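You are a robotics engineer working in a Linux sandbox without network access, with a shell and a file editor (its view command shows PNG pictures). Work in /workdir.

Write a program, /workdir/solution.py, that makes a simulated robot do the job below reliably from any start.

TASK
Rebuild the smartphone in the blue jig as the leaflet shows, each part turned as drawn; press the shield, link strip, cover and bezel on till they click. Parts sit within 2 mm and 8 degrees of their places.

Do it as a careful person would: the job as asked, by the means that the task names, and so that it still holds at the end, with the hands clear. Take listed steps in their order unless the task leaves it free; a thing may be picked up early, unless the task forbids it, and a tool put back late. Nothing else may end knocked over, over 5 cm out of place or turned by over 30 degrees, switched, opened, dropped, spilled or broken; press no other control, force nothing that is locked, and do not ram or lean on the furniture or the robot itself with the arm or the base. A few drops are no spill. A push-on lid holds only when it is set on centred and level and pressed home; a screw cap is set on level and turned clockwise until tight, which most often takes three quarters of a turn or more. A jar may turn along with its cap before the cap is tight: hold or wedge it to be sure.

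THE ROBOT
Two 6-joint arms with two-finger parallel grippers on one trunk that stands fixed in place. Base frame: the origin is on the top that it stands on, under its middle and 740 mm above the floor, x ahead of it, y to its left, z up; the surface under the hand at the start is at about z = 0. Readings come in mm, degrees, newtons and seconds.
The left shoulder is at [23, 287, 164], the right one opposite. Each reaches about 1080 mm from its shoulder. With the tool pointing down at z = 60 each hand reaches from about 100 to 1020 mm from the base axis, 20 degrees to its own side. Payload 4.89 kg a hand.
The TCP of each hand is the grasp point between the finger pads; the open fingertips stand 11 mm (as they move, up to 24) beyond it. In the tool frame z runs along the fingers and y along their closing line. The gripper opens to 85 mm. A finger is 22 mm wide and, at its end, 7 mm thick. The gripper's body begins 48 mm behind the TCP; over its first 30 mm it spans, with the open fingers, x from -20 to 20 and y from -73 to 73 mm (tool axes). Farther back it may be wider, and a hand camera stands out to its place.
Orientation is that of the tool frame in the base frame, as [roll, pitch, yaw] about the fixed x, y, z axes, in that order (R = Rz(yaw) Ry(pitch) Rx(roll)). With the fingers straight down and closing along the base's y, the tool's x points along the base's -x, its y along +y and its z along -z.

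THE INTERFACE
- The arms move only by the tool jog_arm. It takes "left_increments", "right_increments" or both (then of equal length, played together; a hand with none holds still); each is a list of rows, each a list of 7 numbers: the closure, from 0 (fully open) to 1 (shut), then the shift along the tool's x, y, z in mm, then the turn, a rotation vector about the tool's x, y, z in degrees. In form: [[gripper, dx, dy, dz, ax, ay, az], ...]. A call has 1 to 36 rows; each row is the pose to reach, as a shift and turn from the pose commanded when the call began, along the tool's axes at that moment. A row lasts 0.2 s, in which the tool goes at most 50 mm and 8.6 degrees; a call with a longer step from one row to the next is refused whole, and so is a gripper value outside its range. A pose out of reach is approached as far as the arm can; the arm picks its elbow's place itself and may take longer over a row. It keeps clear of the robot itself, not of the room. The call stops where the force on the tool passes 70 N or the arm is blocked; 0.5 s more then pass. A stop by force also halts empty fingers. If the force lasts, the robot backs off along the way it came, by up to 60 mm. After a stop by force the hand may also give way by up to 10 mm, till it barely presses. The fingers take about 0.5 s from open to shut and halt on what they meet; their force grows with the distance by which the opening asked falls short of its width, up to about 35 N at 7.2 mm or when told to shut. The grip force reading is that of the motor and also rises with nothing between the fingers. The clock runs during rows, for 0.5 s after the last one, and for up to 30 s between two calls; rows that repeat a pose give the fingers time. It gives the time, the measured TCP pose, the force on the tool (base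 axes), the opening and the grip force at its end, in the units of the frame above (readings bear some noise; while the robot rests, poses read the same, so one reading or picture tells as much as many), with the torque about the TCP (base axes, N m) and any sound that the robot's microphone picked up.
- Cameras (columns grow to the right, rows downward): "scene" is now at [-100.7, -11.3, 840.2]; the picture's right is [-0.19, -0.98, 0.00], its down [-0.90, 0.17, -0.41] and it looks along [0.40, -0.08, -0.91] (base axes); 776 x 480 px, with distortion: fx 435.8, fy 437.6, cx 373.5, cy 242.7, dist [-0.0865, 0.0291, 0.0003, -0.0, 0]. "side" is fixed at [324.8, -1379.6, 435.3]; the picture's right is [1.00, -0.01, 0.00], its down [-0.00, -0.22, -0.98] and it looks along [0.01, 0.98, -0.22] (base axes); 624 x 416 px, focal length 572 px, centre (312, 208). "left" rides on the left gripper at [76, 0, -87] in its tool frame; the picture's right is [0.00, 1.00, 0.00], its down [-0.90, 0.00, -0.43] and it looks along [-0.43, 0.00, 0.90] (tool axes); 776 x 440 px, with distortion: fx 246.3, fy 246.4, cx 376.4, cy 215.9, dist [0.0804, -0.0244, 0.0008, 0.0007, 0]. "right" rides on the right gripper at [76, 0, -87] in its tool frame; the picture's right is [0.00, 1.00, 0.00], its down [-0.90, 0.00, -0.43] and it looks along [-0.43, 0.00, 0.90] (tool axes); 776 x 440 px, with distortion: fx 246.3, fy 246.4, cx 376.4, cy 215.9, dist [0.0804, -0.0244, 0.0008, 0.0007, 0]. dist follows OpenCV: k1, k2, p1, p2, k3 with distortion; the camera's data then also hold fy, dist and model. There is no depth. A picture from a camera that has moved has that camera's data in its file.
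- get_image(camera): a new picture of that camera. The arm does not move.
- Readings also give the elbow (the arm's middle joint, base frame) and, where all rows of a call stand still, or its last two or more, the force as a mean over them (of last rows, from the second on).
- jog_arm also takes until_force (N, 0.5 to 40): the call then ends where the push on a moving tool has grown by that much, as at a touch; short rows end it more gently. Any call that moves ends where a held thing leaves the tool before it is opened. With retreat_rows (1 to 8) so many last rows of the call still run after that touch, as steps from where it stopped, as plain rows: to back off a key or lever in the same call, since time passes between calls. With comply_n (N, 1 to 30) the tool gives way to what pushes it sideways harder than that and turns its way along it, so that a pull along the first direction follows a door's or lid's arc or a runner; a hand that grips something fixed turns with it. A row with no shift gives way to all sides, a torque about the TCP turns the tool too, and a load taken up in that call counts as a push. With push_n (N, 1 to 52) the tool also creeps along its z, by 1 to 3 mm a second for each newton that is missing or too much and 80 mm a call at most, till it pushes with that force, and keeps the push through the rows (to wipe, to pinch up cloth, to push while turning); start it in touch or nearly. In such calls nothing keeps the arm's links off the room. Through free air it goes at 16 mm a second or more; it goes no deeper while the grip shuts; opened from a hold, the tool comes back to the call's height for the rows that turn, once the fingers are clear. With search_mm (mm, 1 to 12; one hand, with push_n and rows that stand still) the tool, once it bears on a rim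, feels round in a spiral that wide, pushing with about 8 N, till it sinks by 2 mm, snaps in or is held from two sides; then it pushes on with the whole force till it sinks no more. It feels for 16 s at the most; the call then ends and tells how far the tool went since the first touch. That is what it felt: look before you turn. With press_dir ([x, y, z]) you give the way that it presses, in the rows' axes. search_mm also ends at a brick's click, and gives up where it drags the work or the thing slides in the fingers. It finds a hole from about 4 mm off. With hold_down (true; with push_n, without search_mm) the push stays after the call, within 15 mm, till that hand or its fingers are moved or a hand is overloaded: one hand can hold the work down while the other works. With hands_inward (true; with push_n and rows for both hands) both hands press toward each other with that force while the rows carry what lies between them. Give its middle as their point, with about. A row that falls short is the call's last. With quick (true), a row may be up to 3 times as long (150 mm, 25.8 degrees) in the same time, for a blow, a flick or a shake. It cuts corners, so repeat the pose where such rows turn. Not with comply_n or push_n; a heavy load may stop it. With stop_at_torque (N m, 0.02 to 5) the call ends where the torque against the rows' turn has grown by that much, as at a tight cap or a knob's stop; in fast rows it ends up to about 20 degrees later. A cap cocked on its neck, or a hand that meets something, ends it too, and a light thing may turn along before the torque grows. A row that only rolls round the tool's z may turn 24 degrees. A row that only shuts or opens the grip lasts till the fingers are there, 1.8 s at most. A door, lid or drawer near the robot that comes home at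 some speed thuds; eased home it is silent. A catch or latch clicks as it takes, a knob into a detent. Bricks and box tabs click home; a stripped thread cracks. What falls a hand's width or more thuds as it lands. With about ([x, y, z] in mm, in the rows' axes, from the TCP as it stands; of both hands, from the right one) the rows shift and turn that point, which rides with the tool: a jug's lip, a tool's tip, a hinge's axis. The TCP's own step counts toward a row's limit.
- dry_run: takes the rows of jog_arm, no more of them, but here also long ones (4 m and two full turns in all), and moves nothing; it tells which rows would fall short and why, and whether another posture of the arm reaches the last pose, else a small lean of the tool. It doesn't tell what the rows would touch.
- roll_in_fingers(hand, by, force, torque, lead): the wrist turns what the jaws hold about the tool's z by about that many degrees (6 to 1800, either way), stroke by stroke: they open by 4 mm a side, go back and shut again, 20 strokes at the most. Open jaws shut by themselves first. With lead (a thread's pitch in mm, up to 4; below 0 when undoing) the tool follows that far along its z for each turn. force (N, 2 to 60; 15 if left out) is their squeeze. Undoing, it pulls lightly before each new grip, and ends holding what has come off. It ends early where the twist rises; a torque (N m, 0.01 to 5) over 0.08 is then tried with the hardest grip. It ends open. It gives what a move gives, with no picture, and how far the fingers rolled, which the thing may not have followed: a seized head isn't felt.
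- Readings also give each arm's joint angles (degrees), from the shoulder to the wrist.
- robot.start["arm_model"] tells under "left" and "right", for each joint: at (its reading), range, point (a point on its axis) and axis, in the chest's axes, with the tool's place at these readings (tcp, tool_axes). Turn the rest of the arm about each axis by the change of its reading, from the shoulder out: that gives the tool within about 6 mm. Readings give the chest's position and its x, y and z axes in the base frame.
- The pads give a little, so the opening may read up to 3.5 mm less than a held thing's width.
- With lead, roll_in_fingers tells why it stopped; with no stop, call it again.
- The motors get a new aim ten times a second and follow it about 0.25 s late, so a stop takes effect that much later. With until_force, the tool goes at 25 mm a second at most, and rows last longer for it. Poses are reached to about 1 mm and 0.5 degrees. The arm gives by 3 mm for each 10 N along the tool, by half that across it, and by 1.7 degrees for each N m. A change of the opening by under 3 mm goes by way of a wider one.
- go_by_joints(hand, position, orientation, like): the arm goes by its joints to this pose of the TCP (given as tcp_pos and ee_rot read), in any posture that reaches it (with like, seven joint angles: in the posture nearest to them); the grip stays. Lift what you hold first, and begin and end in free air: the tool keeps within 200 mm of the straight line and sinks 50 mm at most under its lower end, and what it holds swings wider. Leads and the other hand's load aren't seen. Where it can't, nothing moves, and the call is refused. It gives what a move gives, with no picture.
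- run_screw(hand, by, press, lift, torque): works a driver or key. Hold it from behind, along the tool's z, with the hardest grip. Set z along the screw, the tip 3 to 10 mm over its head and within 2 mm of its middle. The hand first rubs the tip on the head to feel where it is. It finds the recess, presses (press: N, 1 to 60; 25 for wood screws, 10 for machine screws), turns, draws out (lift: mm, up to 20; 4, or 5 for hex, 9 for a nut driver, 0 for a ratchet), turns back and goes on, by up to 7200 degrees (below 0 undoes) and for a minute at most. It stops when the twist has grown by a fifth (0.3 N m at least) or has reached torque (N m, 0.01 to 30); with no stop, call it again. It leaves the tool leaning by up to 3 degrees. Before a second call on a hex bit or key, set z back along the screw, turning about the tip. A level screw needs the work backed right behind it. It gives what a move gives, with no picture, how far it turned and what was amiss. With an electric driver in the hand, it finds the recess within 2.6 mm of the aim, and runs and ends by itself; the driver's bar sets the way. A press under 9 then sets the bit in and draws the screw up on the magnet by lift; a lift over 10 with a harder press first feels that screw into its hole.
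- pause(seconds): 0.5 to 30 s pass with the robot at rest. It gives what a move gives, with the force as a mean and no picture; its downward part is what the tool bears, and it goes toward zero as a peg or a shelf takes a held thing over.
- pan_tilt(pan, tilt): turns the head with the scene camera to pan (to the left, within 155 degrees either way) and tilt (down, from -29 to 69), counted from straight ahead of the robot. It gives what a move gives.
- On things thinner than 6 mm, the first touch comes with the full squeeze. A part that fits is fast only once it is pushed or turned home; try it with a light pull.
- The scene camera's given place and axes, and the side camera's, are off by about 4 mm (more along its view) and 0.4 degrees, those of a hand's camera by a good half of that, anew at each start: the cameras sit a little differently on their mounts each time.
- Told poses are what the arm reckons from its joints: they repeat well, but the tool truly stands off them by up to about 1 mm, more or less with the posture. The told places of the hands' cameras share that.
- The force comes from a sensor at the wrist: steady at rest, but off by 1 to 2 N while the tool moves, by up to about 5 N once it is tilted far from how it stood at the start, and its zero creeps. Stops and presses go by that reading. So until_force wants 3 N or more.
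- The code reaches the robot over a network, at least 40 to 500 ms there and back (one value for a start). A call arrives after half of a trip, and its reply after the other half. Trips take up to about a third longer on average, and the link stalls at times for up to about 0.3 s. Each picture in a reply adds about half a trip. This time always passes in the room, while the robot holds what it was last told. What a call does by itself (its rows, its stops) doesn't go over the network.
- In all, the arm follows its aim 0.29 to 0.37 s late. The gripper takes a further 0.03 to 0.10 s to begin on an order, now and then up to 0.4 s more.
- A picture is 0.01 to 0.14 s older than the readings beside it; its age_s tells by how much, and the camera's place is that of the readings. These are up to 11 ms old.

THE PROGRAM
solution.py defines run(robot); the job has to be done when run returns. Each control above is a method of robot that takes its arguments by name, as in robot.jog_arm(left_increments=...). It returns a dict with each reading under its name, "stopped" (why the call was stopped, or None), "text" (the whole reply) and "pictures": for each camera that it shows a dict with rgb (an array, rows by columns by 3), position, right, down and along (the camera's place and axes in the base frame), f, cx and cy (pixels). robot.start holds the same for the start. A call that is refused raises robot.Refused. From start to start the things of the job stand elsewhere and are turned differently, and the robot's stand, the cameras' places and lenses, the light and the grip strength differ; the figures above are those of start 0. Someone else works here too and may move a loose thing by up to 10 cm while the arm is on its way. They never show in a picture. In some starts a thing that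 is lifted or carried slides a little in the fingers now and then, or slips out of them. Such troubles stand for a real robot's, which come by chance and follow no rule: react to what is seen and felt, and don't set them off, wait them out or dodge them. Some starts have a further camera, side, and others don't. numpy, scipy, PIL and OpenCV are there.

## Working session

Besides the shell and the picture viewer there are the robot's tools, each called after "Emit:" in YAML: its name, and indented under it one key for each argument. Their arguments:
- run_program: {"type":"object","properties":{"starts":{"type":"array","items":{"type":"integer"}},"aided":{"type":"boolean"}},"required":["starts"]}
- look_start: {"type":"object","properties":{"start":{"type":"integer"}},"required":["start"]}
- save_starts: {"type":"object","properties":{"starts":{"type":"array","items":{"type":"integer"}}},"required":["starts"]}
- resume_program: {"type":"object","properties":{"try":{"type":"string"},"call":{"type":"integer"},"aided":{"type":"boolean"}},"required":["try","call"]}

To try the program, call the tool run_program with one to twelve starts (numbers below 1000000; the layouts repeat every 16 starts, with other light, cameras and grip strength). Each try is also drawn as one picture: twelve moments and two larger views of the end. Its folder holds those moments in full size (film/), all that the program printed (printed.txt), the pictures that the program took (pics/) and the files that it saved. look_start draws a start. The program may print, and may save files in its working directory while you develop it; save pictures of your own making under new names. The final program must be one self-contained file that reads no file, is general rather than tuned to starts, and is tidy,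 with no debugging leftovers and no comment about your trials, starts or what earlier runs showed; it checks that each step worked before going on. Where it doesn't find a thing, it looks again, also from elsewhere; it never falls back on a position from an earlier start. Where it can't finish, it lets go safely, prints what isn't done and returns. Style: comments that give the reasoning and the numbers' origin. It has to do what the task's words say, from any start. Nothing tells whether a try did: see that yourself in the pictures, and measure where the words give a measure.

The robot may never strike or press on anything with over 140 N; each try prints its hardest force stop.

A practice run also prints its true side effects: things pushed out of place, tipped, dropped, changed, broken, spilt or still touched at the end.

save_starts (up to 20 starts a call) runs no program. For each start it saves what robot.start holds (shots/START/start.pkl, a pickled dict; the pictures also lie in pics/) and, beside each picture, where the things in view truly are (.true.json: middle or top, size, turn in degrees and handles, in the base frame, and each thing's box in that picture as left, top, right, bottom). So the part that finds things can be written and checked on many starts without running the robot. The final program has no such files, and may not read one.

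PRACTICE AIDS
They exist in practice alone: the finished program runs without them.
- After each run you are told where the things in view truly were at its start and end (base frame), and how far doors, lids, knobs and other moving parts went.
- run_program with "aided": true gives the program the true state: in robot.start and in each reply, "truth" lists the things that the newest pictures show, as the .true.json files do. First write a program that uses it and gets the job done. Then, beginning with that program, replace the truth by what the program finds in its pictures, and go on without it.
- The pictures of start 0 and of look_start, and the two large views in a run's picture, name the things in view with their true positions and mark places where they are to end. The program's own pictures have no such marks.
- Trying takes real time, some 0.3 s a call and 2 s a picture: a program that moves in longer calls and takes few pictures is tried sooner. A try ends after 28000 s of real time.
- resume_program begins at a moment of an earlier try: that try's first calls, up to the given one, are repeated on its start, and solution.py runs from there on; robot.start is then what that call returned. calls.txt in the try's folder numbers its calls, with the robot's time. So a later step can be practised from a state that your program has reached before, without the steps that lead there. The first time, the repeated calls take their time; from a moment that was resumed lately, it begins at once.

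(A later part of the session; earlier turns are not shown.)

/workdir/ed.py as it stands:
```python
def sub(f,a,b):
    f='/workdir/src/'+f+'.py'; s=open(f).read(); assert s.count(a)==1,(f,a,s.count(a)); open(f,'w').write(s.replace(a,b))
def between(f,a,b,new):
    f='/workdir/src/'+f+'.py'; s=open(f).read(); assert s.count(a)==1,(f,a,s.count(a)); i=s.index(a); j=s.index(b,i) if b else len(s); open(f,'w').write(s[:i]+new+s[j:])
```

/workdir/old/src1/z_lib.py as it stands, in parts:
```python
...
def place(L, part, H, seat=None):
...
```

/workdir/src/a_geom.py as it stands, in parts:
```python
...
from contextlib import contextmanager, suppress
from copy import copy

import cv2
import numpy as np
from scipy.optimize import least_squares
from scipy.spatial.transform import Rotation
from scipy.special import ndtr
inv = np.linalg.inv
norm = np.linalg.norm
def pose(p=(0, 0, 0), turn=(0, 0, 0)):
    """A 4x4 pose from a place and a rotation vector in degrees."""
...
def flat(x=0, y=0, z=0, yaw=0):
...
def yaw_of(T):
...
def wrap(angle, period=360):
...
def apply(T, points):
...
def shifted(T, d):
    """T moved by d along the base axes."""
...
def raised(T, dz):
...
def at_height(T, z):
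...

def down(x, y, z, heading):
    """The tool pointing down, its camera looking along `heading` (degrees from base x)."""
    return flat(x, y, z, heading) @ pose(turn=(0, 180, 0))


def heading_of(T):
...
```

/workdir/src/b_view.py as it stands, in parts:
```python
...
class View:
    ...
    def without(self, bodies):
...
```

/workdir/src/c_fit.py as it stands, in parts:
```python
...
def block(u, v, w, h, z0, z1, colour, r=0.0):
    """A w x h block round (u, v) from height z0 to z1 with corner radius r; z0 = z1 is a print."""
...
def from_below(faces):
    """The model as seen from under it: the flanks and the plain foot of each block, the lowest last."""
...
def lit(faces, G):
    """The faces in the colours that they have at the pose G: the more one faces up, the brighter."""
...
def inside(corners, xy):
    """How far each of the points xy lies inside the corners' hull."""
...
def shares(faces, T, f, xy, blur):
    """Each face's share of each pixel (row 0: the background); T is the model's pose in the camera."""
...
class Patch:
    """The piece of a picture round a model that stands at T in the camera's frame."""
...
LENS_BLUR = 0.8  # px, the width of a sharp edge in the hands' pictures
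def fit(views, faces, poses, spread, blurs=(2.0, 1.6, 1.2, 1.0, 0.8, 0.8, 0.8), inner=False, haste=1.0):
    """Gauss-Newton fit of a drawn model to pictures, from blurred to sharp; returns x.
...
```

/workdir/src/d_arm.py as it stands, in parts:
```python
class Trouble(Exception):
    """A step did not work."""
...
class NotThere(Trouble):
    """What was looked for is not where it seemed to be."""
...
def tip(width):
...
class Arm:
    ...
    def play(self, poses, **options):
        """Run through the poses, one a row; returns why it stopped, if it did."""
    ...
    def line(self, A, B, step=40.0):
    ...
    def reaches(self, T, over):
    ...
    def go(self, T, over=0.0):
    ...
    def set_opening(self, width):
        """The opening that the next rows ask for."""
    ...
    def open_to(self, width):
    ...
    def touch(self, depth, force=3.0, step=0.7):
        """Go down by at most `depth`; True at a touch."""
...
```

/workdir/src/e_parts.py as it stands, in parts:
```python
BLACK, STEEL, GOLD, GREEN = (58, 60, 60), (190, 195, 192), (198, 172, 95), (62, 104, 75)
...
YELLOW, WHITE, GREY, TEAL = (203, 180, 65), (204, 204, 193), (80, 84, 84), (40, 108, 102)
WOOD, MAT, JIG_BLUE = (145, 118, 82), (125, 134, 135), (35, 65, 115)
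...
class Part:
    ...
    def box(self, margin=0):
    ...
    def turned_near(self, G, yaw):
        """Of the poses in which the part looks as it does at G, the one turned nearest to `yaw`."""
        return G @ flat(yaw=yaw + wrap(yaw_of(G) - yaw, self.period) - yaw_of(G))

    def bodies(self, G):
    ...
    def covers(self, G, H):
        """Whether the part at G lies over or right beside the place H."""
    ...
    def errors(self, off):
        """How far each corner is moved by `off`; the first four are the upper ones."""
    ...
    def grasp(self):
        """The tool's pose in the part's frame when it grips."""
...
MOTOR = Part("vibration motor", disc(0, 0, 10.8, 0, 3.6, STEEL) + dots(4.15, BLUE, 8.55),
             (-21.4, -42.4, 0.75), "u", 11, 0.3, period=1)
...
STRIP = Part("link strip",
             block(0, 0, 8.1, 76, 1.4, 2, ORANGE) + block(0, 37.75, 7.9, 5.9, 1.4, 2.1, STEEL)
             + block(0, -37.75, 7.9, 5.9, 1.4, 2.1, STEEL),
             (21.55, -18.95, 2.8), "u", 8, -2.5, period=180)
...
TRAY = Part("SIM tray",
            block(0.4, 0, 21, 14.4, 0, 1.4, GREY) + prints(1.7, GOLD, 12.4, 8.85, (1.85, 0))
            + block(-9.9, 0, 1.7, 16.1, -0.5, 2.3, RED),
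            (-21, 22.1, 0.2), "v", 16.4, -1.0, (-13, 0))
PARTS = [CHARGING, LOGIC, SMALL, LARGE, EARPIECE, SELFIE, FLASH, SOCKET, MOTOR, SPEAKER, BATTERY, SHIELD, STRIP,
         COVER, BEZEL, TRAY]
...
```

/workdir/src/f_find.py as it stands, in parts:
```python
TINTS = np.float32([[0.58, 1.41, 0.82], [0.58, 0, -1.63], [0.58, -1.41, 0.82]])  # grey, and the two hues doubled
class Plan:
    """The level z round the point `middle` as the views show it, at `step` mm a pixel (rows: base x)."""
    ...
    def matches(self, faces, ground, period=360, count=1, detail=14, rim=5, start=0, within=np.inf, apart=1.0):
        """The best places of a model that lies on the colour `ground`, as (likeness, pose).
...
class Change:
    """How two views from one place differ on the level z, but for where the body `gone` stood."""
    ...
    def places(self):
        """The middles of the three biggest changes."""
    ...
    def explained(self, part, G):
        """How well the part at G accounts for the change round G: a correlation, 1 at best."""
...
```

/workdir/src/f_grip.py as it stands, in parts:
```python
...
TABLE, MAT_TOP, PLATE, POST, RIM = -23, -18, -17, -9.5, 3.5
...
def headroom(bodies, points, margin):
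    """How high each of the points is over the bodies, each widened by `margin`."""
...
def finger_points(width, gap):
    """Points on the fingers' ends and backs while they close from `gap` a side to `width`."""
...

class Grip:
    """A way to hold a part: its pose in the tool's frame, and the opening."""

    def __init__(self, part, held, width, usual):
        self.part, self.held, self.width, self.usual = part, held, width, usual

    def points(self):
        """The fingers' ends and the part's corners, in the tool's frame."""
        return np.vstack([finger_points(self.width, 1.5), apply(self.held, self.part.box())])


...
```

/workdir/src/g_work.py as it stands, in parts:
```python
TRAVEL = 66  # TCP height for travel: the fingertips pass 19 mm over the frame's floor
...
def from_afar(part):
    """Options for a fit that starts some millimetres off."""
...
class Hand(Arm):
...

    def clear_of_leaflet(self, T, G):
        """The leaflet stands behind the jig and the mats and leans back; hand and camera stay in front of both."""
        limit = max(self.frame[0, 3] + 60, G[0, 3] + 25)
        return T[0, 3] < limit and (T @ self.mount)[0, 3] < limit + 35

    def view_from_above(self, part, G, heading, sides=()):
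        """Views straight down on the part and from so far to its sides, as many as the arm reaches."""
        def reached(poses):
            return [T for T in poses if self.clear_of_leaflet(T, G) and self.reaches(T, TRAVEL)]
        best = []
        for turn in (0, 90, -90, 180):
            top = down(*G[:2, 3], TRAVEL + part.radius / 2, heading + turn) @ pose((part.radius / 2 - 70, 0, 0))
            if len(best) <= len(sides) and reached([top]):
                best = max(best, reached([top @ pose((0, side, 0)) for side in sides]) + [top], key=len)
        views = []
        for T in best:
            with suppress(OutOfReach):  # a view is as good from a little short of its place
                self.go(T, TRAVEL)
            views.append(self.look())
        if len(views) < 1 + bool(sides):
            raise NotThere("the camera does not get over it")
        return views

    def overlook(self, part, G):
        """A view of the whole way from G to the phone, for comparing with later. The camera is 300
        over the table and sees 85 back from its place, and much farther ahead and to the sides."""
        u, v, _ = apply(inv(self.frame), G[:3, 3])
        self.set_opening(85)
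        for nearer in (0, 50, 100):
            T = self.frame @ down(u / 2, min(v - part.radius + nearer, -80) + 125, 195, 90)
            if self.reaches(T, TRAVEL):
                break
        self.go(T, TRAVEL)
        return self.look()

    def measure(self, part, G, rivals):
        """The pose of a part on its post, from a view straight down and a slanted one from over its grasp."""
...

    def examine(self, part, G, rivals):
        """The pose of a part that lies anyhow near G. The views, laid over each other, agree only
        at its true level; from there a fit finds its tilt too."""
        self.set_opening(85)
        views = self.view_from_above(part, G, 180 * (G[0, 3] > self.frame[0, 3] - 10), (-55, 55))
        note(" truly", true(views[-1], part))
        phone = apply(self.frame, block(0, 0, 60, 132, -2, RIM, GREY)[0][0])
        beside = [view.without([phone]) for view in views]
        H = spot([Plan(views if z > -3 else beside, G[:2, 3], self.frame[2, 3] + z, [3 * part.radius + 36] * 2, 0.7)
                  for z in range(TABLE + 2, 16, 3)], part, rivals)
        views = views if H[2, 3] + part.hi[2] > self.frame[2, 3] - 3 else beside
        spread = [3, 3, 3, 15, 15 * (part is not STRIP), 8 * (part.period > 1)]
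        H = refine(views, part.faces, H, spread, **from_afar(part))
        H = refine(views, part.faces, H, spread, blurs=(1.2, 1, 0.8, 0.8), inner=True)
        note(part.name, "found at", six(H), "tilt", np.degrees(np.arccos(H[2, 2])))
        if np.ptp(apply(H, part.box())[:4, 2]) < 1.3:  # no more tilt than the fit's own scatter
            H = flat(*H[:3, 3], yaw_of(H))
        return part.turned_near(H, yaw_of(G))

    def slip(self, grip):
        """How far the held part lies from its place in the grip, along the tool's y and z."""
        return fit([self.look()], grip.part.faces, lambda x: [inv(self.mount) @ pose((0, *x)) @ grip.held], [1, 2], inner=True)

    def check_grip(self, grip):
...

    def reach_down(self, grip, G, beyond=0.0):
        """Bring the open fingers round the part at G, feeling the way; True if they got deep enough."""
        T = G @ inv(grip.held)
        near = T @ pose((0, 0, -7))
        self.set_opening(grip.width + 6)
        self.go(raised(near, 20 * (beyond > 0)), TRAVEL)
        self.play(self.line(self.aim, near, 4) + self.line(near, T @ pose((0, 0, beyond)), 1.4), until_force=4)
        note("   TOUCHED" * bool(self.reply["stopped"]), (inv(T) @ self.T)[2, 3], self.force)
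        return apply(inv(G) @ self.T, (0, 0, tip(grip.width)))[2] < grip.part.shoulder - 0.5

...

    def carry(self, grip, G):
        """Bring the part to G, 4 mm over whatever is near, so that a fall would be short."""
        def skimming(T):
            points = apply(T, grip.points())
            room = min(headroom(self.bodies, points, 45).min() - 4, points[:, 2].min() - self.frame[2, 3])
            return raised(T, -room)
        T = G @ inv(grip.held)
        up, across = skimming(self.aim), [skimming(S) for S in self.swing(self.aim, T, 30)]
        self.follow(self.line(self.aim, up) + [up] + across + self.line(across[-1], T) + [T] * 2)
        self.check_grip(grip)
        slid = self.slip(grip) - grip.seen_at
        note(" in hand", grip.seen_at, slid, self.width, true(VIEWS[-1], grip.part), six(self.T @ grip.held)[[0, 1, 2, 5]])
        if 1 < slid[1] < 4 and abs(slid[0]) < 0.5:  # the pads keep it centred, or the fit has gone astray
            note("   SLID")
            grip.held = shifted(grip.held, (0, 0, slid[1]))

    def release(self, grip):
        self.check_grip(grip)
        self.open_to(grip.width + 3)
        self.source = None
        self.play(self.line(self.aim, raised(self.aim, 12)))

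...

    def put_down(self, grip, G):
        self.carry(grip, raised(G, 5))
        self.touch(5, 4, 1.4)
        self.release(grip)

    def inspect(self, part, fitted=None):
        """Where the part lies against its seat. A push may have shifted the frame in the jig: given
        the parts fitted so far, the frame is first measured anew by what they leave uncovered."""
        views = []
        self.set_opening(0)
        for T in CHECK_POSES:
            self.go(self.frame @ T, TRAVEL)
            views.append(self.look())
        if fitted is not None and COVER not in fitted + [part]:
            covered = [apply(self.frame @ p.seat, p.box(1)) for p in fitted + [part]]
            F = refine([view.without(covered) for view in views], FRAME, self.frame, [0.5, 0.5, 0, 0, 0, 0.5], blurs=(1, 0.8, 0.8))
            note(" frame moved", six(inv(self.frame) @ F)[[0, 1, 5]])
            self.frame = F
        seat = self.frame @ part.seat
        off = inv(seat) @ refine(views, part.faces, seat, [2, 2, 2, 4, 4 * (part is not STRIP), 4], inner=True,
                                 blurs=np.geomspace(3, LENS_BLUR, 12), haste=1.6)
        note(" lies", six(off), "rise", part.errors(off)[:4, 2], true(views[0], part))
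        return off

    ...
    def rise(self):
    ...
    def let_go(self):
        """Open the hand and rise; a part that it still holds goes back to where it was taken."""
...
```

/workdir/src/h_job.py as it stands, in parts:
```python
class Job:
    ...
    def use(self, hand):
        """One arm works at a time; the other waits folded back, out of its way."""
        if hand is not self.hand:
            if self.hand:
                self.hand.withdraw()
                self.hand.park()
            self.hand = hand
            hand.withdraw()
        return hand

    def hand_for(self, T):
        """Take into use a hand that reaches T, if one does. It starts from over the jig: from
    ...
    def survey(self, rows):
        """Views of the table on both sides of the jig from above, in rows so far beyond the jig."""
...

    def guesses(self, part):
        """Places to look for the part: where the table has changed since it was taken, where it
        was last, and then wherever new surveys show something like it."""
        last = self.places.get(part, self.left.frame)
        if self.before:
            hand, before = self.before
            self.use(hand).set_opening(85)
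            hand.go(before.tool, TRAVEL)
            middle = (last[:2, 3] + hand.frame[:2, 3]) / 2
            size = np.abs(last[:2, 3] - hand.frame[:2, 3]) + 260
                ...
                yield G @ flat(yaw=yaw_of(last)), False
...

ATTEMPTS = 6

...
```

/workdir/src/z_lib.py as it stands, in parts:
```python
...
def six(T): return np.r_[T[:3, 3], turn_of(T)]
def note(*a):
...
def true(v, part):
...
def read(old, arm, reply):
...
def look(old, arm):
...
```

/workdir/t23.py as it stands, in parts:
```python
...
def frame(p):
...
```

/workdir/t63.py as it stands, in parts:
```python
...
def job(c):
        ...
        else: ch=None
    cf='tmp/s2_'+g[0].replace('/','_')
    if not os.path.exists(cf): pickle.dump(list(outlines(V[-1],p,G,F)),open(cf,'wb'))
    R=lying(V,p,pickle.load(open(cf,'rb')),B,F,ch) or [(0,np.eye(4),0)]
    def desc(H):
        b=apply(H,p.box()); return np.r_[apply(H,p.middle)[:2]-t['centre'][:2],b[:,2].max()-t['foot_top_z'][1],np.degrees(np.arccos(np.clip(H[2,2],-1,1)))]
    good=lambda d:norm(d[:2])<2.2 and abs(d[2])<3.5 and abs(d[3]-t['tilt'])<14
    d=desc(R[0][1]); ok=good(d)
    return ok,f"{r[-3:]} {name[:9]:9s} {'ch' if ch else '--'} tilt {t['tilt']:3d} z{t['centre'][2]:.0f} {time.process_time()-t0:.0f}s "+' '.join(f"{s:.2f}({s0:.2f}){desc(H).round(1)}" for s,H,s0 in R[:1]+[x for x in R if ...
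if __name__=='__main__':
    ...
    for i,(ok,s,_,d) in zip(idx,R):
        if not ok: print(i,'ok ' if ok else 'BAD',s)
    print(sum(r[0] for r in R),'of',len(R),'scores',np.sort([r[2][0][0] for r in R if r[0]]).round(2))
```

View /tmp/a.png

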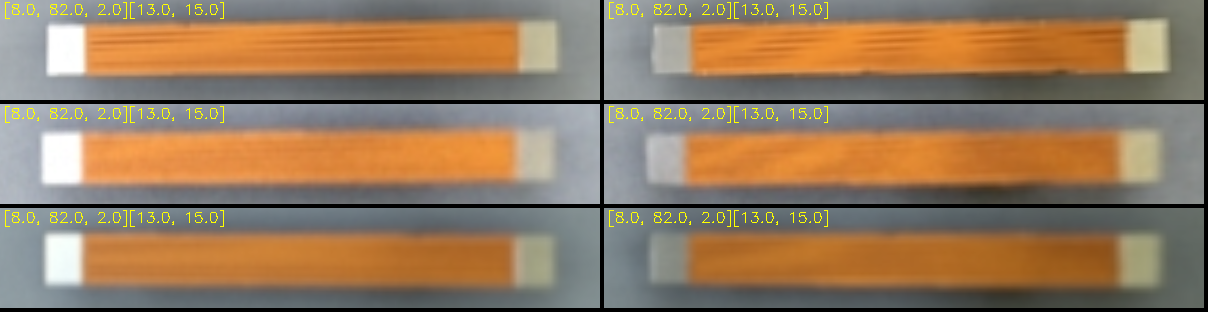

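```bash
cd /workdir && cp src/f_lying.py old/f_lying_test.py && cat > src/f_lying.py <<'E'


def likeness(views, faces, G):
    """How like the views the model is at G, in its own colours: a correlation, 1 at best.
    Sheen and shadows change slowly across a picture, so most of what is slow is taken out first."""
    total = 0
    for view in views:
        patch = Patch(view, faces, inv(view.T) @ G, LENS_BLUR)
        if patch.seen:
            body = (patch.shares[0] < 0.7).reshape(patch.shape).astype(np.uint8)
            near = (cv2.dilate(body, cv2.getStructuringElement(cv2.MORPH_ELLIPSE, (7, 7))).ravel() > 0) & patch.free
            rim = near & (patch.shares[0] > 0.9)
            if rim.any():
                colours = [np.median(patch.rgb[rim], 0)] + [colour for _, colour in lit(patch.faces, G)]
                a, b = (rgb.reshape(*patch.shape, 3) for rgb in (patch.shares.T @ colours, patch.rgb))
                a, b = ((rgb - 0.85 * cv2.GaussianBlur(rgb, (0, 0), 3)).reshape(-1, 3)[near] @ TINTS for rgb in (a, b))
                a, b = a - a.mean(0), b - b.mean(0)
                total += (a * b).sum() / np.sqrt(((a * a).sum() + 1) * ((b * b).sum() + len(b) * 8 ** 2))  # 8: mere grain
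    return total / len(views)


class Search:
    """The search for a part that lies anyhow, in views of which the last is from straight above.
    `bodies` is what it may lie on, F the frame's floor; `change` tells where it has come, if known."""

    def __init__(self, part, views, bodies, F, change):
        self.part, self.views, self.bodies, self.F, self.change = part, views, bodies, F, change
        self.grid = np.stack(np.meshgrid(*np.linspace(part.lo, part.hi, 7).T), -1).reshape(-1, 3)

    def setting(self, G):
        """The views and the bodies that count for a part at G: low down, the phone may hang over it."""
        if apply(G, self.part.box())[:, 2].max() > self.F[2, 3] - 3:
            return self.views, self.bodies
        phone = apply(self.F, block(0, 0, 60, 132, -2, RIM, GREY)[0][0])
        return ([view.without([phone]) for view in self.views],
                [body for body in self.bodies if body[:, 2].max() < self.F[2, 3] - 1])

    def gap(self, G):
        """How high the part at G would float over what is under it."""
        return headroom(self.setting(G)[1], apply(G, self.grid), -1).min()

    def score(self, G):
        """The likeness at G, less where the part would float or be sunk, and more where it would be
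        in balance and where it accounts for the change. A true pose explains 0.8 of that."""
        (views, bodies), points, gap = self.setting(G), apply(G, self.grid), self.gap(G)
        contacts = points[headroom(bodies, points, 1) < max(gap, 0) + 1.2, :2]
        balanced = np.ptp(contacts, axis=0).max() > 1 and inside(contacts, apply(G, [self.part.middle])[:, :2])[0] > -0.5
        score = likeness(views, self.part.faces, G) - 0.03 * max(0, abs(gap + 1) - 2.5) + 0.06 * balanced
        return score + (0.7 * (self.change.explained(self.part, G) - 0.8) if self.change else 0)

    def attitudes(self):
        """The ways in which the part may lie, 45 degrees apart, each as its pose round its own middle."""
        turns = [(0, 0), (180, 0)] + [(tilt, side) for tilt in (45, 90, 135) for side in range(0, self.part.period, 90)]
        poses = [pose(turn=(tilt, 0, 0)) @ flat(yaw=side) @ pose(-self.part.middle) for tilt, side in turns]
        return [A for A in poses if np.ptp(apply(A, self.part.box())[:, 2]) < 30]  # a long part doesn't stay on end

    def sightings(self, A, plans, within):
        """Where the view from above shows the part in the attitude A, and at which level the other views agree."""
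        eye = self.views[-1].T[:3, 3]
        faces = self.part.faces if A[2, 2] > -0.1 else from_below(self.part.faces)
        faces = [(apply(A, corners), colour) for corners, colour in lit(faces, A)]
        period = self.part.period if abs(A[2, 2]) > 0.9 else 360
        found = []
        for plan in plans:
            for alike, H in plan.matches(faces, np.median(plan.rgb, (0, 1)), period, 3, 20, 3, within=within, apart=0.4):
                levels = [shifted(H, (H[:3, 3] - eye) * dz / (H[2, 3] - eye[2])) for dz in np.linspace(-9, 9, 9)]
                found += [(self.score(S @ A), S, A) for S in levels if alike > 0.15 and abs(self.gap(S @ A)) < 6]
        found = best_first(found)
        return found[:1] + [other for other in found if norm((other[1] - found[0][1])[:2, 3]) > 4][:1]

    def fitted(self, H, A):
        """The poses that a fit reaches from H @ A, with their scores: in that very attitude, and freely tilted."""
        for tilt in (0, 20):
            views = self.setting(H @ A)[0]
            x = fit(views, self.part.faces, lambda x: [inv(view.T) @ H @ pose(x[:3], x[3:]) @ A for view in views],
                    [3, 3, 3, tilt, tilt, 10], **from_afar(self.part))
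            H = H @ pose(x[:3], x[3:])
            yield self.score(H @ A), H @ A

    def best(self, G, within):
        """The likeliest pose within so far of G, and its score."""
        size = [2 * (self.part.radius + within) + 12] * 2
        plans = [Plan(self.views[-1:], G[:2, 3], self.F[2, 3] + z, size, 0.7) for z in (-16, 2)]  # table, and phone
        sightings = [self.sightings(A, plans, within) for A in self.attitudes()]
        starts = best_first(sum(sightings, []))[:4]
        starts += [flat_ones[0] for flat_ones in sightings[:2] if flat_ones and flat_ones[0][0] < starts[-1][0]]
        found = best_first(match for _, H, A in starts for match in self.fitted(H, A))
        if not found:
            raise NotThere("it is not to be seen there")
        score, H = found[0]
        gap = self.gap(H)
        return score, raised(H, -gap * (abs(gap) < 2))  # the heights of the bodies are better known than the fit's
E
python3 - <<'E'
from ed import *
sub('a_geom','def down(x','def best_first(found):\n    return sorted(found, key=lambda match: -match[0])\n\n\ndef down(x')
sub('a_geom','from scipy.optimize import least_squares\n','')
sub('e_parts','''block(0, 37.75, 7.9, 5.9, 1.4, 2.1, STEEL)
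             + block(0, -37.75, 7.9, 5.9, 1.4, 2.1, STEEL),''','''block(0, 37.75, 7.9, 5.9, 0, 2.1, STEEL)
             + block(0, -37.75, 7.9, 5.9, 0, 2.1, STEEL),''')
between('f_grip','class Grip:',None,'''# Outer corners of the gripper's body, its base, the wrist and the camera, in the tool's frame.
HAND = np.array([(a * x, b * y, z) for x, y, z in ((20, 73, -48), (38, 40, -78), (58, 58, -165))
                 for a in (-1, 0, 1) for b in (-1, 0, 1)] + [(100, y, -72) for y in (-22, 22)])
LEANS = (-35, 60)  # about the closing line, camera down and camera up: all of HAND stays 25 over the fingertips


class Grip:
    """A way to hold a part: its pose in the tool's frame and the opening.
    It is `ready` if the part can go straight from it into the phone."""

    def __init__(self, part, held, width, ready=True):
        self.part, self.held, self.width, self.ready = part, held, width, ready

    def points(self):
        """The outline of the hand with the part, in the tool's frame."""
        return np.vstack([finger_points(self.width, 1.5), apply(self.held, self.part.box()), HAND])

    def lean(self):
        """The tool's lean at which the part is upright."""
        return np.degrees(np.arctan2(self.held[0, 2], -self.held[2, 2]))


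def side_points(part, across, width):
    """Points on the part's blocks that are `width` wide along the direction `across` and thick enough
    to grip, seen along that direction: one for each half square millimetre."""
    along = np.cross(across, (0, 0, 1))
    return np.array([s * along + (0, 0, z) for corners, _ in part.faces
                     if np.ptp(corners[:, 2]) > 1 and np.ptp(corners @ across) > width - 0.8
                     for s in np.arange((corners @ along).min() + 0.5, (corners @ along).max())
                     for z in np.arange(corners[:, 2].min() + 0.25, corners[:, 2].max(), 0.5)])


def bite(points, width):
    """The area of a side, given by its points in the tool's frame, that the pads cover."""
    return 0.5 * np.sum((np.abs(points[:, 0]) < 11) & (points[:, 2] < tip(width) - 0.2))


def ways_to_grip(part, G, bodies):
    """The grips for a part that lies anyhow at G, the best first.

    A grip is the better the more of the part's side the pads cover, also if the things round it
    stand 1.5 nearer than thought; the nearer to upright the part can be set down from it; and the
    less it differs from the part's usual one."""
    ways, lowest = [], apply(G, part.box())[:, 2].min() - 1
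    for turn in range(0, 360, 30 if part is MOTOR else 90):
        S = part.grasp() @ flat(yaw=turn)
        usual = turn % 180 == 0 or part is MOTOR
        width = part.width if usual else np.abs(S[:3, 1]) @ (part.hi - part.lo)
        y = (G @ S)[:3, 1]
        if width > 78 or abs(y[2]) > 0.55:  # too wide to open round, or so steep that the gripper's side would touch
            continue
        side = apply(G, side_points(part, S[:3, 1], width))
        upright = down(*apply(G, (*S[:2, 3] * usual, part.middle[2])), np.degrees(np.arctan2(-y[0], y[1])) + 180)
        upright = upright @ pose(turn=(-np.degrees(np.arcsin(y[2])), 0, 0))
        square = -Grip(part, inv(upright) @ G, width).lean()
        for lean in {0, round(np.clip(square, LEANS[0], 45)), LEANS[0] if abs(square) > 60 else 0}:
            for x in range(-2 * int(part.radius / 2) - 14, int(part.radius) + 15, 2):
                T = upright @ pose((x, 0, 0), (0, lean, 0)) @ pose((0, 0, -tip(width)))
                points = apply(T, np.vstack([finger_points(width, 3), HAND]))
                rooms = [min(headroom(bodies, points, margin).min(), points[:, 2].min() - lowest) for margin in (0, 1.5)]
                tools = [raised(T, -room) for room in rooms]
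                bites = [bite(apply(inv(T), side), width) for T in tools]
                grip = Grip(part, inv(tools[0]) @ G, width)
                grip.ready = abs(grip.lean()) < 15 and (part is not TRAY or turn == 0 and abs(x) <= 2)
                left = abs(grip.lean() - np.clip(grip.lean(), *LEANS))
                merit = (np.sqrt(np.minimum(np.array(bites) / min(len(side) / 2, 25), 1)).mean() + 0.4 * grip.ready
                         - 0.006 * left - 1.0 * (left > 95) - 0.01 * abs(x) - 0.002 * abs(lean) - 0.05 * (turn > 0))
                if bites[0] >= 1:
                    ways.append((merit, grip))
    return [grip for _, grip in best_first(ways)]
''')
between('g_work','    def clear_of_leaflet(','    def view_from_above(','''    def gets_to(self, T, G):
        """Whether the arm reaches T, near a part at G, clear of the leaflet. That stands 85 or more
        behind the jig's middle, and behind the mats, and leans back by 27 degrees."""
        x, _, z = apply(T, np.vstack([HAND, (0, 0, tip(0))])).T
        return (x - 0.45 * z).max() < max(self.frame[0, 3] + 75, G[0, 3] + 45) and self.reaches(T, TRAVEL)

''')
sub('g_work','if self.clear_of_leaflet(T, G) and self.reaches(T, TRAVEL)]','if self.gets_to(T, G)]')
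sub('g_work','''    def overlook(self, part, G):''','''    def overlook(self, part, G, back):''')
sub('g_work','min(v - part.radius + nearer, -80)','min(min(v - part.radius, back) + nearer, -80)')
between('g_work','    def examine(self','    def slip(','''    def examine(self, part, G, change, within):
        """The pose of a part that lies anyhow within so far of G, and a score for it. After each
        grip that has failed, the views are taken from another side."""
        self.set_opening(85)
        heading = 180 * (G[0, 3] > self.frame[0, 3] - 10) + 60 * len(self.tried)
        views = self.view_from_above(part, G, heading, (-55, 55))
        note(" truly", true(views[-1], part))
        score, H = Search(part, views, self.bodies, self.frame, change).best(G, within)
        note(part.name, "found at", apply(H, part.middle), round(yaw_of(H)), "tilt", round(np.degrees(np.arccos(np.clip(H[2, 2], -1, 1)))), "score", score)
        if part is STRIP and H[2, 2] < 0:  # its two sides look alike
            H = H @ part.turned_over()
        return score, part.turned_near(H, yaw_of(self.frame))

''')
sub('e_parts','''        return G @ flat(yaw=yaw + wrap(yaw_of(G) - yaw, self.period) - yaw_of(G))
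''','''        return G @ flat(yaw=self.period * round(wrap(yaw - yaw_of(G)) / self.period))

    def turned_over(self):
        return pose(self.middle, (0, 180, 0)) @ pose(-self.middle)
''')
between('g_work','    def reach_down(','    def carry(','''    def reach_down(self, grip, G, beyond):
        """Bring the open fingers round the part at G and so far beyond, feeling the way; returns by how
        much they fall short."""
        T = G @ inv(grip.held)
        near = raised(T, 7)
        self.set_opening(grip.width + 6)
        self.go(raised(near, 20 * (beyond > 0)), TRAVEL)
        self.play(self.line(self.aim, near, 4) + self.line(near, raised(T, -beyond), 1.4), until_force=4)
        note("   TOUCHED" * bool(self.reply["stopped"]), self.T[2, 3] - T[2, 3], self.force)
        return self.T[2, 3] - T[2, 3]

    def choose_grip(self, part, G):
        """The best grip that the arm can take and that is not like one which has failed."""
        def like(T, S, mm):
            return norm(apply(T - S, (0, 0, tip(0)))) < mm and abs(T[:3, 1] @ S[:3, 1]) > 0.9 and T[:3, 2] @ S[:3, 2] > 0.95
        beyond_reach = []
        for grip in ways_to_grip(part, G, self.bodies):
            T, seat = G @ inv(grip.held), self.frame @ part.seat
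            if any(like(T, S, 5) for S in self.tried) or any(like(T, S, 25) and T[:3, 1] @ S[:3, 1] > 0 for S in beyond_reach):
                continue
            if self.gets_to(T, G) and (not grip.ready or self.gets_to(seat @ inv(grip.held), seat)):
                self.tried.append(T)
                note(" way: tips", apply(inv(grip.held), (0, 0, tip(grip.width))), "w", grip.width, "lean", round(lean_of(T)), "->", round(grip.lean()), grip.ready)
                return grip
            beyond_reach.append(T)
        raise Trouble("the fingers find no room round it")

    def take(self, part, G, on_post):
        """Grip the part at G; returns the grip. Off its post, the fingers go down till they touch."""
        grip = Grip(part, inv(part.grasp()), part.width) if on_post else self.choose_grip(part, G)
        if self.reach_down(grip, G, 0 if on_post else 2) > 2:
            raise Trouble("the fingers met something on their way round it")
        self.open_to(grip.width - 2.5)
        self.check_grip(grip)
        self.source, self.clicked, self.tried = self.aim, False, []
        off = (inv(self.T) @ G - grip.held)[:3, 3]
        note(" grip", self.width, grip.width, self.force, "off", off)
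        grip.held = shifted(grip.held, off * (1, 0, 1))  # the pads centre and square it
        grip.seen_at = self.slip(grip)
        return grip

''')
between('g_work','    def put_down(','    def inspect(','''    def set_aside(self, grip):
        """Set the part down on the bare table in front of the jig, as near upright as the hand can lean;
        returns its place. One that was upside down lands just past its edge, and tips over or stands."""
        lean, part = np.clip(grip.lean(), *LEANS), grip.part
        spots = apply(self.frame, [(u, v, TABLE) for v in (-125, -145, -165) for u in (0, -20, 20, -40, 40)])
        room = sum(headroom(self.bodies[1:], spots, margin) > 0 for margin in part.radius + np.arange(0, 31, 10))
        for spot_, turn in product(spots[np.argsort(-room, kind="stable")][:4], (0, 45, -45, 90, -90, 135, -135, 180)):
            T = down(*spot_, heading_of(self.aim) + turn) @ pose(turn=(0, lean, 0)) @ pose(-apply(grip.held, part.middle))
            T = raised(T, 5 - headroom(self.bodies, apply(T, grip.points()), 3).min())
            # With the fingers pointing back at the arm's base, its forearm would come down to the table.
            inward = T[:2, 2] @ (self.axis - T[:2, 3]) / norm(self.axis - T[:2, 3])
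            if inward < 0.3 and apply(T, grip.points())[:, 2].min() < spot_[2] + 8 and self.gets_to(T, T):
                self.carry(grip, T @ grip.held)
                self.touch(6, 4, 1.4)
                note(" aside", spot_, round(heading_of(T)), round(lean), self.force)
                self.release(grip, 8)
                self.rise()
                return flat(*spot_)
        raise Trouble("there is no free place to set it down")

''')
sub('g_work','''    def release(self, grip):
        self.check_grip(grip)
        self.open_to(grip.width + 3)''','''    def release(self, grip, wider):
        self.check_grip(grip)
        self.open_to(grip.width + wider)''')
sub('g_work','''self.force)
        self.release(grip)''','''self.force)
        self.release(grip, 3)''')
sub('a_geom','from copy import copy\n','from copy import copy\nfrom itertools import product\n')
between('h_job','    def guesses(self','ATTEMPTS = 6','''    def near_guesses(self, part):
        """Where the table has changed since the part was last seen, and where it should be: each as a
        pose, the change, and the least score at which something there passes for the part."""
        last, unmoved = self.places.get(part), False
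        if self.before:
            hand, before, gone = self.before
            self.use(hand).set_opening(85)
            hand.go(before.tool, TRAVEL)
            way = np.vstack([gone[:, :2], last[:2, 3], hand.frame[:2, 3]])
            change = Change(before, hand.look(), (way.min(0) + way.max(0)) / 2, hand.frame[2, 3] + POST,
                            np.ptp(way, axis=0) + 240, gone)
            unmoved = change.unmoved
            yield from [] if unmoved else [(G, change, 0.1) for G in change.places()]
        if last is not None:
            yield last, None, 0.1 if unmoved else 0.4

    def far_guesses(self, part):
        """Other places where the first survey showed something like the part, and where new surveys do."""
        if not self.before:
            emptied = [(p, self.posts[p]) for p in self.fitted + [part] if p in self.posts]
            for G in [G for p, G in self.sightings if p is part and not any(q.covers(H, G) for q, H in emptied)][:3]:
                self.places[part] = self.posts[part] = G
                yield G, None, SURE
        for rows in ([-20], [-110, 40]):
            plan = self.plan(self.survey(rows), POST, 1.2)
            others = [G for p, G in self.places.items() if p is not part and p not in self.fitted]
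            found = [G for _, G in plan.matches(part.faces, MAT, part.period, 8)]
            for G in sorted(found, key=lambda G: any(norm(G[:2, 3] - H[:2, 3]) < 8 for H in others))[:3]:
                yield G, None, SURE

    def look_for(self, part, G, change):
        """What a close look near G shows of the part: a score, its pose, whether it is on its post, and
        the hand with its view of the table."""
        note("guess", part.name, six(G)[[0, 1, 5]])
        if G[0, 3] > max([self.left.frame[0, 3] + 80] + [mat[:, 0].max() for mat in self.mats]):
            raise NotThere("that is where the leaflet stands, with pictures of all the parts")
        hand = self.hand_for(at_height(G @ part.grasp(), 40))
        hand.bodies, posted = self.bodies(part), G is self.posts.get(part)
        view = hand.overlook(part, G, 0 if posted else -190)
        if posted:
            with suppress(NotThere):
                return 1.0, hand.measure(part, G, PARTS), True, hand, view
        return *hand.examine(part, G, change, part.radius / 3 + (12 if change else 24)), False, hand, view

    def locate(self, part):
        """The part's pose, whether that is sure, and whether it is on its post; the hand that reaches it is
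        then in use. A doubtful sighting counts only when no nearby place shows a better one."""
        for guesses in (self.near_guesses(part), self.far_guesses(part)):
            found = []
            for G, change, least in guesses:
                with suppress(NotThere):
                    found += [seen for seen in [self.look_for(part, G, change)] if seen[0] >= least]
                if found and found[-1][0] >= SURE:
                    break
            if found:
                score, G, on_post, hand, view = best_first(found)[0]
                self.places[part], self.before = G, (self.use(hand), view, apply(G, part.box(3)))
                if on_post:
                    self.posts[part] = G
                return G, score >= SURE, on_post
        raise Trouble("it is nowhere to be seen")

    def install(self, part):
        self.before, stuck = None, False
        for hand in (self.left, self.right):
            hand.clicked, hand.tried = False, []
        for _ in range(ATTEMPTS):
            G, sure, on_post = self.locate(part)
            hand = self.hand
            seat = hand.frame @ part.seat
            beside_seat = G[2, 2] > 0.7 and np.abs(part.errors(inv(seat) @ G)[:, :2]).max() < 4
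            try:
                if part is TRAY or stuck or not beside_seat:
                    if part is STRIP and stuck:
                        G = G @ part.turned_over()  # the likeliest reason why it did not click
                    grip, stuck = hand.take(part, G, on_post), False
                    if not (grip.ready and sure):
                        self.places[part] = hand.set_aside(grip)
                        continue
                    (hand.slide_in if part is TRAY else hand.place)(grip)
                if part is TRAY or hand.seat(part, self.fitted):
                    self.fitted.append(part)
                    return
                stuck = True
                raise Trouble("it does not sit in its place")
            except Trouble as trouble:
                print(f"{part.name}: {trouble}")
                note("TROUBLE", str(trouble)[:150])
                hand.let_go()
        raise Trouble("it could not be fitted")


SURE = 0.5
''')
sub('h_job','ATTEMPTS = 6','ATTEMPTS = 12')
sub('h_job','''                return hand
        return None''','''                return hand
        raise NotThere("neither hand reaches it")''')
E
cat >> src/z_lib.py <<'E'
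def lean_of(T): return np.degrees(np.arctan2(T[2, 0], -T[2, 2]))
E
python3 - <<'E'
s=open('/workdir/t63.py').read()
a=s.index("    cf='tmp/s2_'"); b=s.index("    def desc")
s=s[:a]+"    try: R=[(*Search(p,V,B,F,ch).best(G,p.radius/3+(12 if ch else 24)),0)]\n    except NotThere: R=[(0,np.eye(4),0)]\n"+s[b:]
s=s.replace("    good=lambda","    t1=time.process_time(); W=ways_to_grip(p,R[0][1],B); g=W and W[0]; T=g and R[0][1]@inv(g.held)\n    way=g and f\"{time.process_time()-t1:.1f}s n{len(W)} tips {apply(inv(g.held),(0,0,tip(g.width))).round(1)} w{g.width:.0f} lean {np.degrees(np.arctan2(T[2,0],-T[2,2])):.0f}->{g.lean():.0f} y.y {abs(g.held[1,:2]).max():.2f} {g.ready}\"\n    good=lambda")
s=s.replace("+' '.join(f\"{s:.2f}({s0:.2f}){desc(H).round(1)}\" for s,H,s0 in R[:1]+[x for x in R if good(desc(x[1]))][:1])","+f'{R[0][0]:.2f} {d.round(0) if not ok else \"\"} {way}'").replace("if not ok:","if not ok or C[i][3]['tilt']>5 or 'True' not in s:")
open('/workdir/t63.py','w').write(s)
E
export OMP_NUM_THREADS=1 OPENBLAS_NUM_THREADS=1; time python3 t63.py
```

```text
0 ok  101 charging  ch tilt   8 z5 12s 0.63 1.0s n88 tips [-0.5 -0.4 -1.5] w12 lean -0->-9 y.y 0.97 True
2 BAD 101 small cam ch tilt 180 z8 5s 0.20 [ 3. 1. 2. 135.] 0.5s n44 tips [ 0. -1.6 1.6] w13 lean -35->100 y.y 1.00 False
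3 ok  101 small cam ch tilt 180 z8 5s 0.40 0.6s n139 tips [ 0.1 -3.8 0. ] w13 lean -35->140 y.y 0.99 False
5 ok  101 selfie ca ch tilt 180 z7 3s 0.50 0.6s n24 tips [-0. -8. -1.2] w11 lean -35->145 y.y 1.00 False
7 ok  101 headphone ch tilt 180 z2 8s 0.91 0.8s n119 tips [ 0.2 -5.5 -2.2] w11 lean -35->139 y.y 1.00 False
8 ok  101 loudspeak ch tilt  22 z13 8s 0.78 0.8s n160 tips [-1.6 -0.1 -1.7] w12 lean 22->0 y.y 1.00 True
9 ok  101 battery   ch tilt   6 z5 5s 0.62 1.8s n217 tips [-0.2 0. 1.2] w43 lean -0->2 y.y 0.94 True
12 BAD 101 back cove ch tilt   5 z15 9s 0.46 [ 0. -1. -4. 0.] 0.5s n154 tips [-0. -0. 0.] w60 lean -0->-0 y.y 1.00 True
13 ok  101 camera be ch tilt  20 z11 13s 0.81 1.1s n114 tips [-1.7 0. -1.9] w32 lean 19->-0 y.y 1.00 True
15 ok  104 logic boa ch tilt  23 z14 14s 0.78 1.0s n75 tips [ 5.2 -0. -1.3] w36 lean -22->-0 y.y 1.00 True
19 BAD 104 earpiece  ch tilt  90 z10 6s 0.18 [ 0. 2. 5. 135.] 0.3s n89 tips [-10.8 0. -4. ] w10 lean -35->100 y.y 1.00 False
22 ok  104 vibration ch tilt  14 z26 6s 0.73 2.8s n167 tips [ 0. -2. 2.3] w11 lean 4->-0 y.y 0.95 True
24 ok  104 loudspeak ch tilt  15 z29 9s 0.92 1.2s n116 tips [-0.7 0.1 -0.4] w12 lean -0->-15 y.y 0.99 True
25 BAD 104 battery   ch tilt   0 z7 6s 0.40 [ 0. -0. 5. 11.] 2.1s n46 tips [ 9.3 -0.2 -2.4] w46 lean -0->-10 y.y 0.99 True
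26 ok  104 steel shi ch tilt 180 z1 8s 0.78 1.6s n90 tips [ 0. -0. -3.] w18 lean -35->145 y.y 1.00 False
27 BAD 104 link stri ch tilt  90 z9 16s 0.23 [-1. 1. -4. 91.] []
29 ok  200 flash     ch tilt   0 z25 3s 0.90 []
31 BAD 201 SIM tray  -- tilt   0 z24 13s 0.40 [ 24. -17. 10. 39.] 0.8s n26 tips [-0.1 1.3 5.7] w22 lean -0->39 y.y 1.00 False
35 BAD 205 steel shi ch tilt 103 z14 8s 0.28 [ -3. 2. 2. 128.] []
36 BAD 205 link stri ch tilt 180 z6 17s 0.77 [-0. -0. 1. 11.] 1.1s n104 tips [ 0.1 30. 0. ] w8 lean -0->-1 y.y 0.93 True
38 BAD 207 headphone ch tilt   8 z26 9s -0.02 [ -4. 1. 4. 161.] 0.9s n46 tips [-1. 3.7 -6. ] w11 lean -35->127 y.y 0.96 False
45 ok  213 SIM tray  ch tilt  53 z12 11s 0.87 0.4s n53 tips [ 0.5 -5.1 -3. ] w22 lean -0->53 y.y 0.99 False
40 of 49 scores [0.39 0.39 0.4  0.5  0.62 0.63 0.65 0.65 0.67 0.72 0.73 0.73 0.74 0.75 0.76 0.78 0.78 0.78 0.79 0.8  0.81 0.81 0.82 0.84 0.85 0.85 0.85 0.87 0.87 0.87 0.88 0.88 0.89 0.9  0.91 0.92 0.93 0.94 0.95
 0.98]
real	3m28.236s
user	6m49.722s
sys	0m0.646s
```

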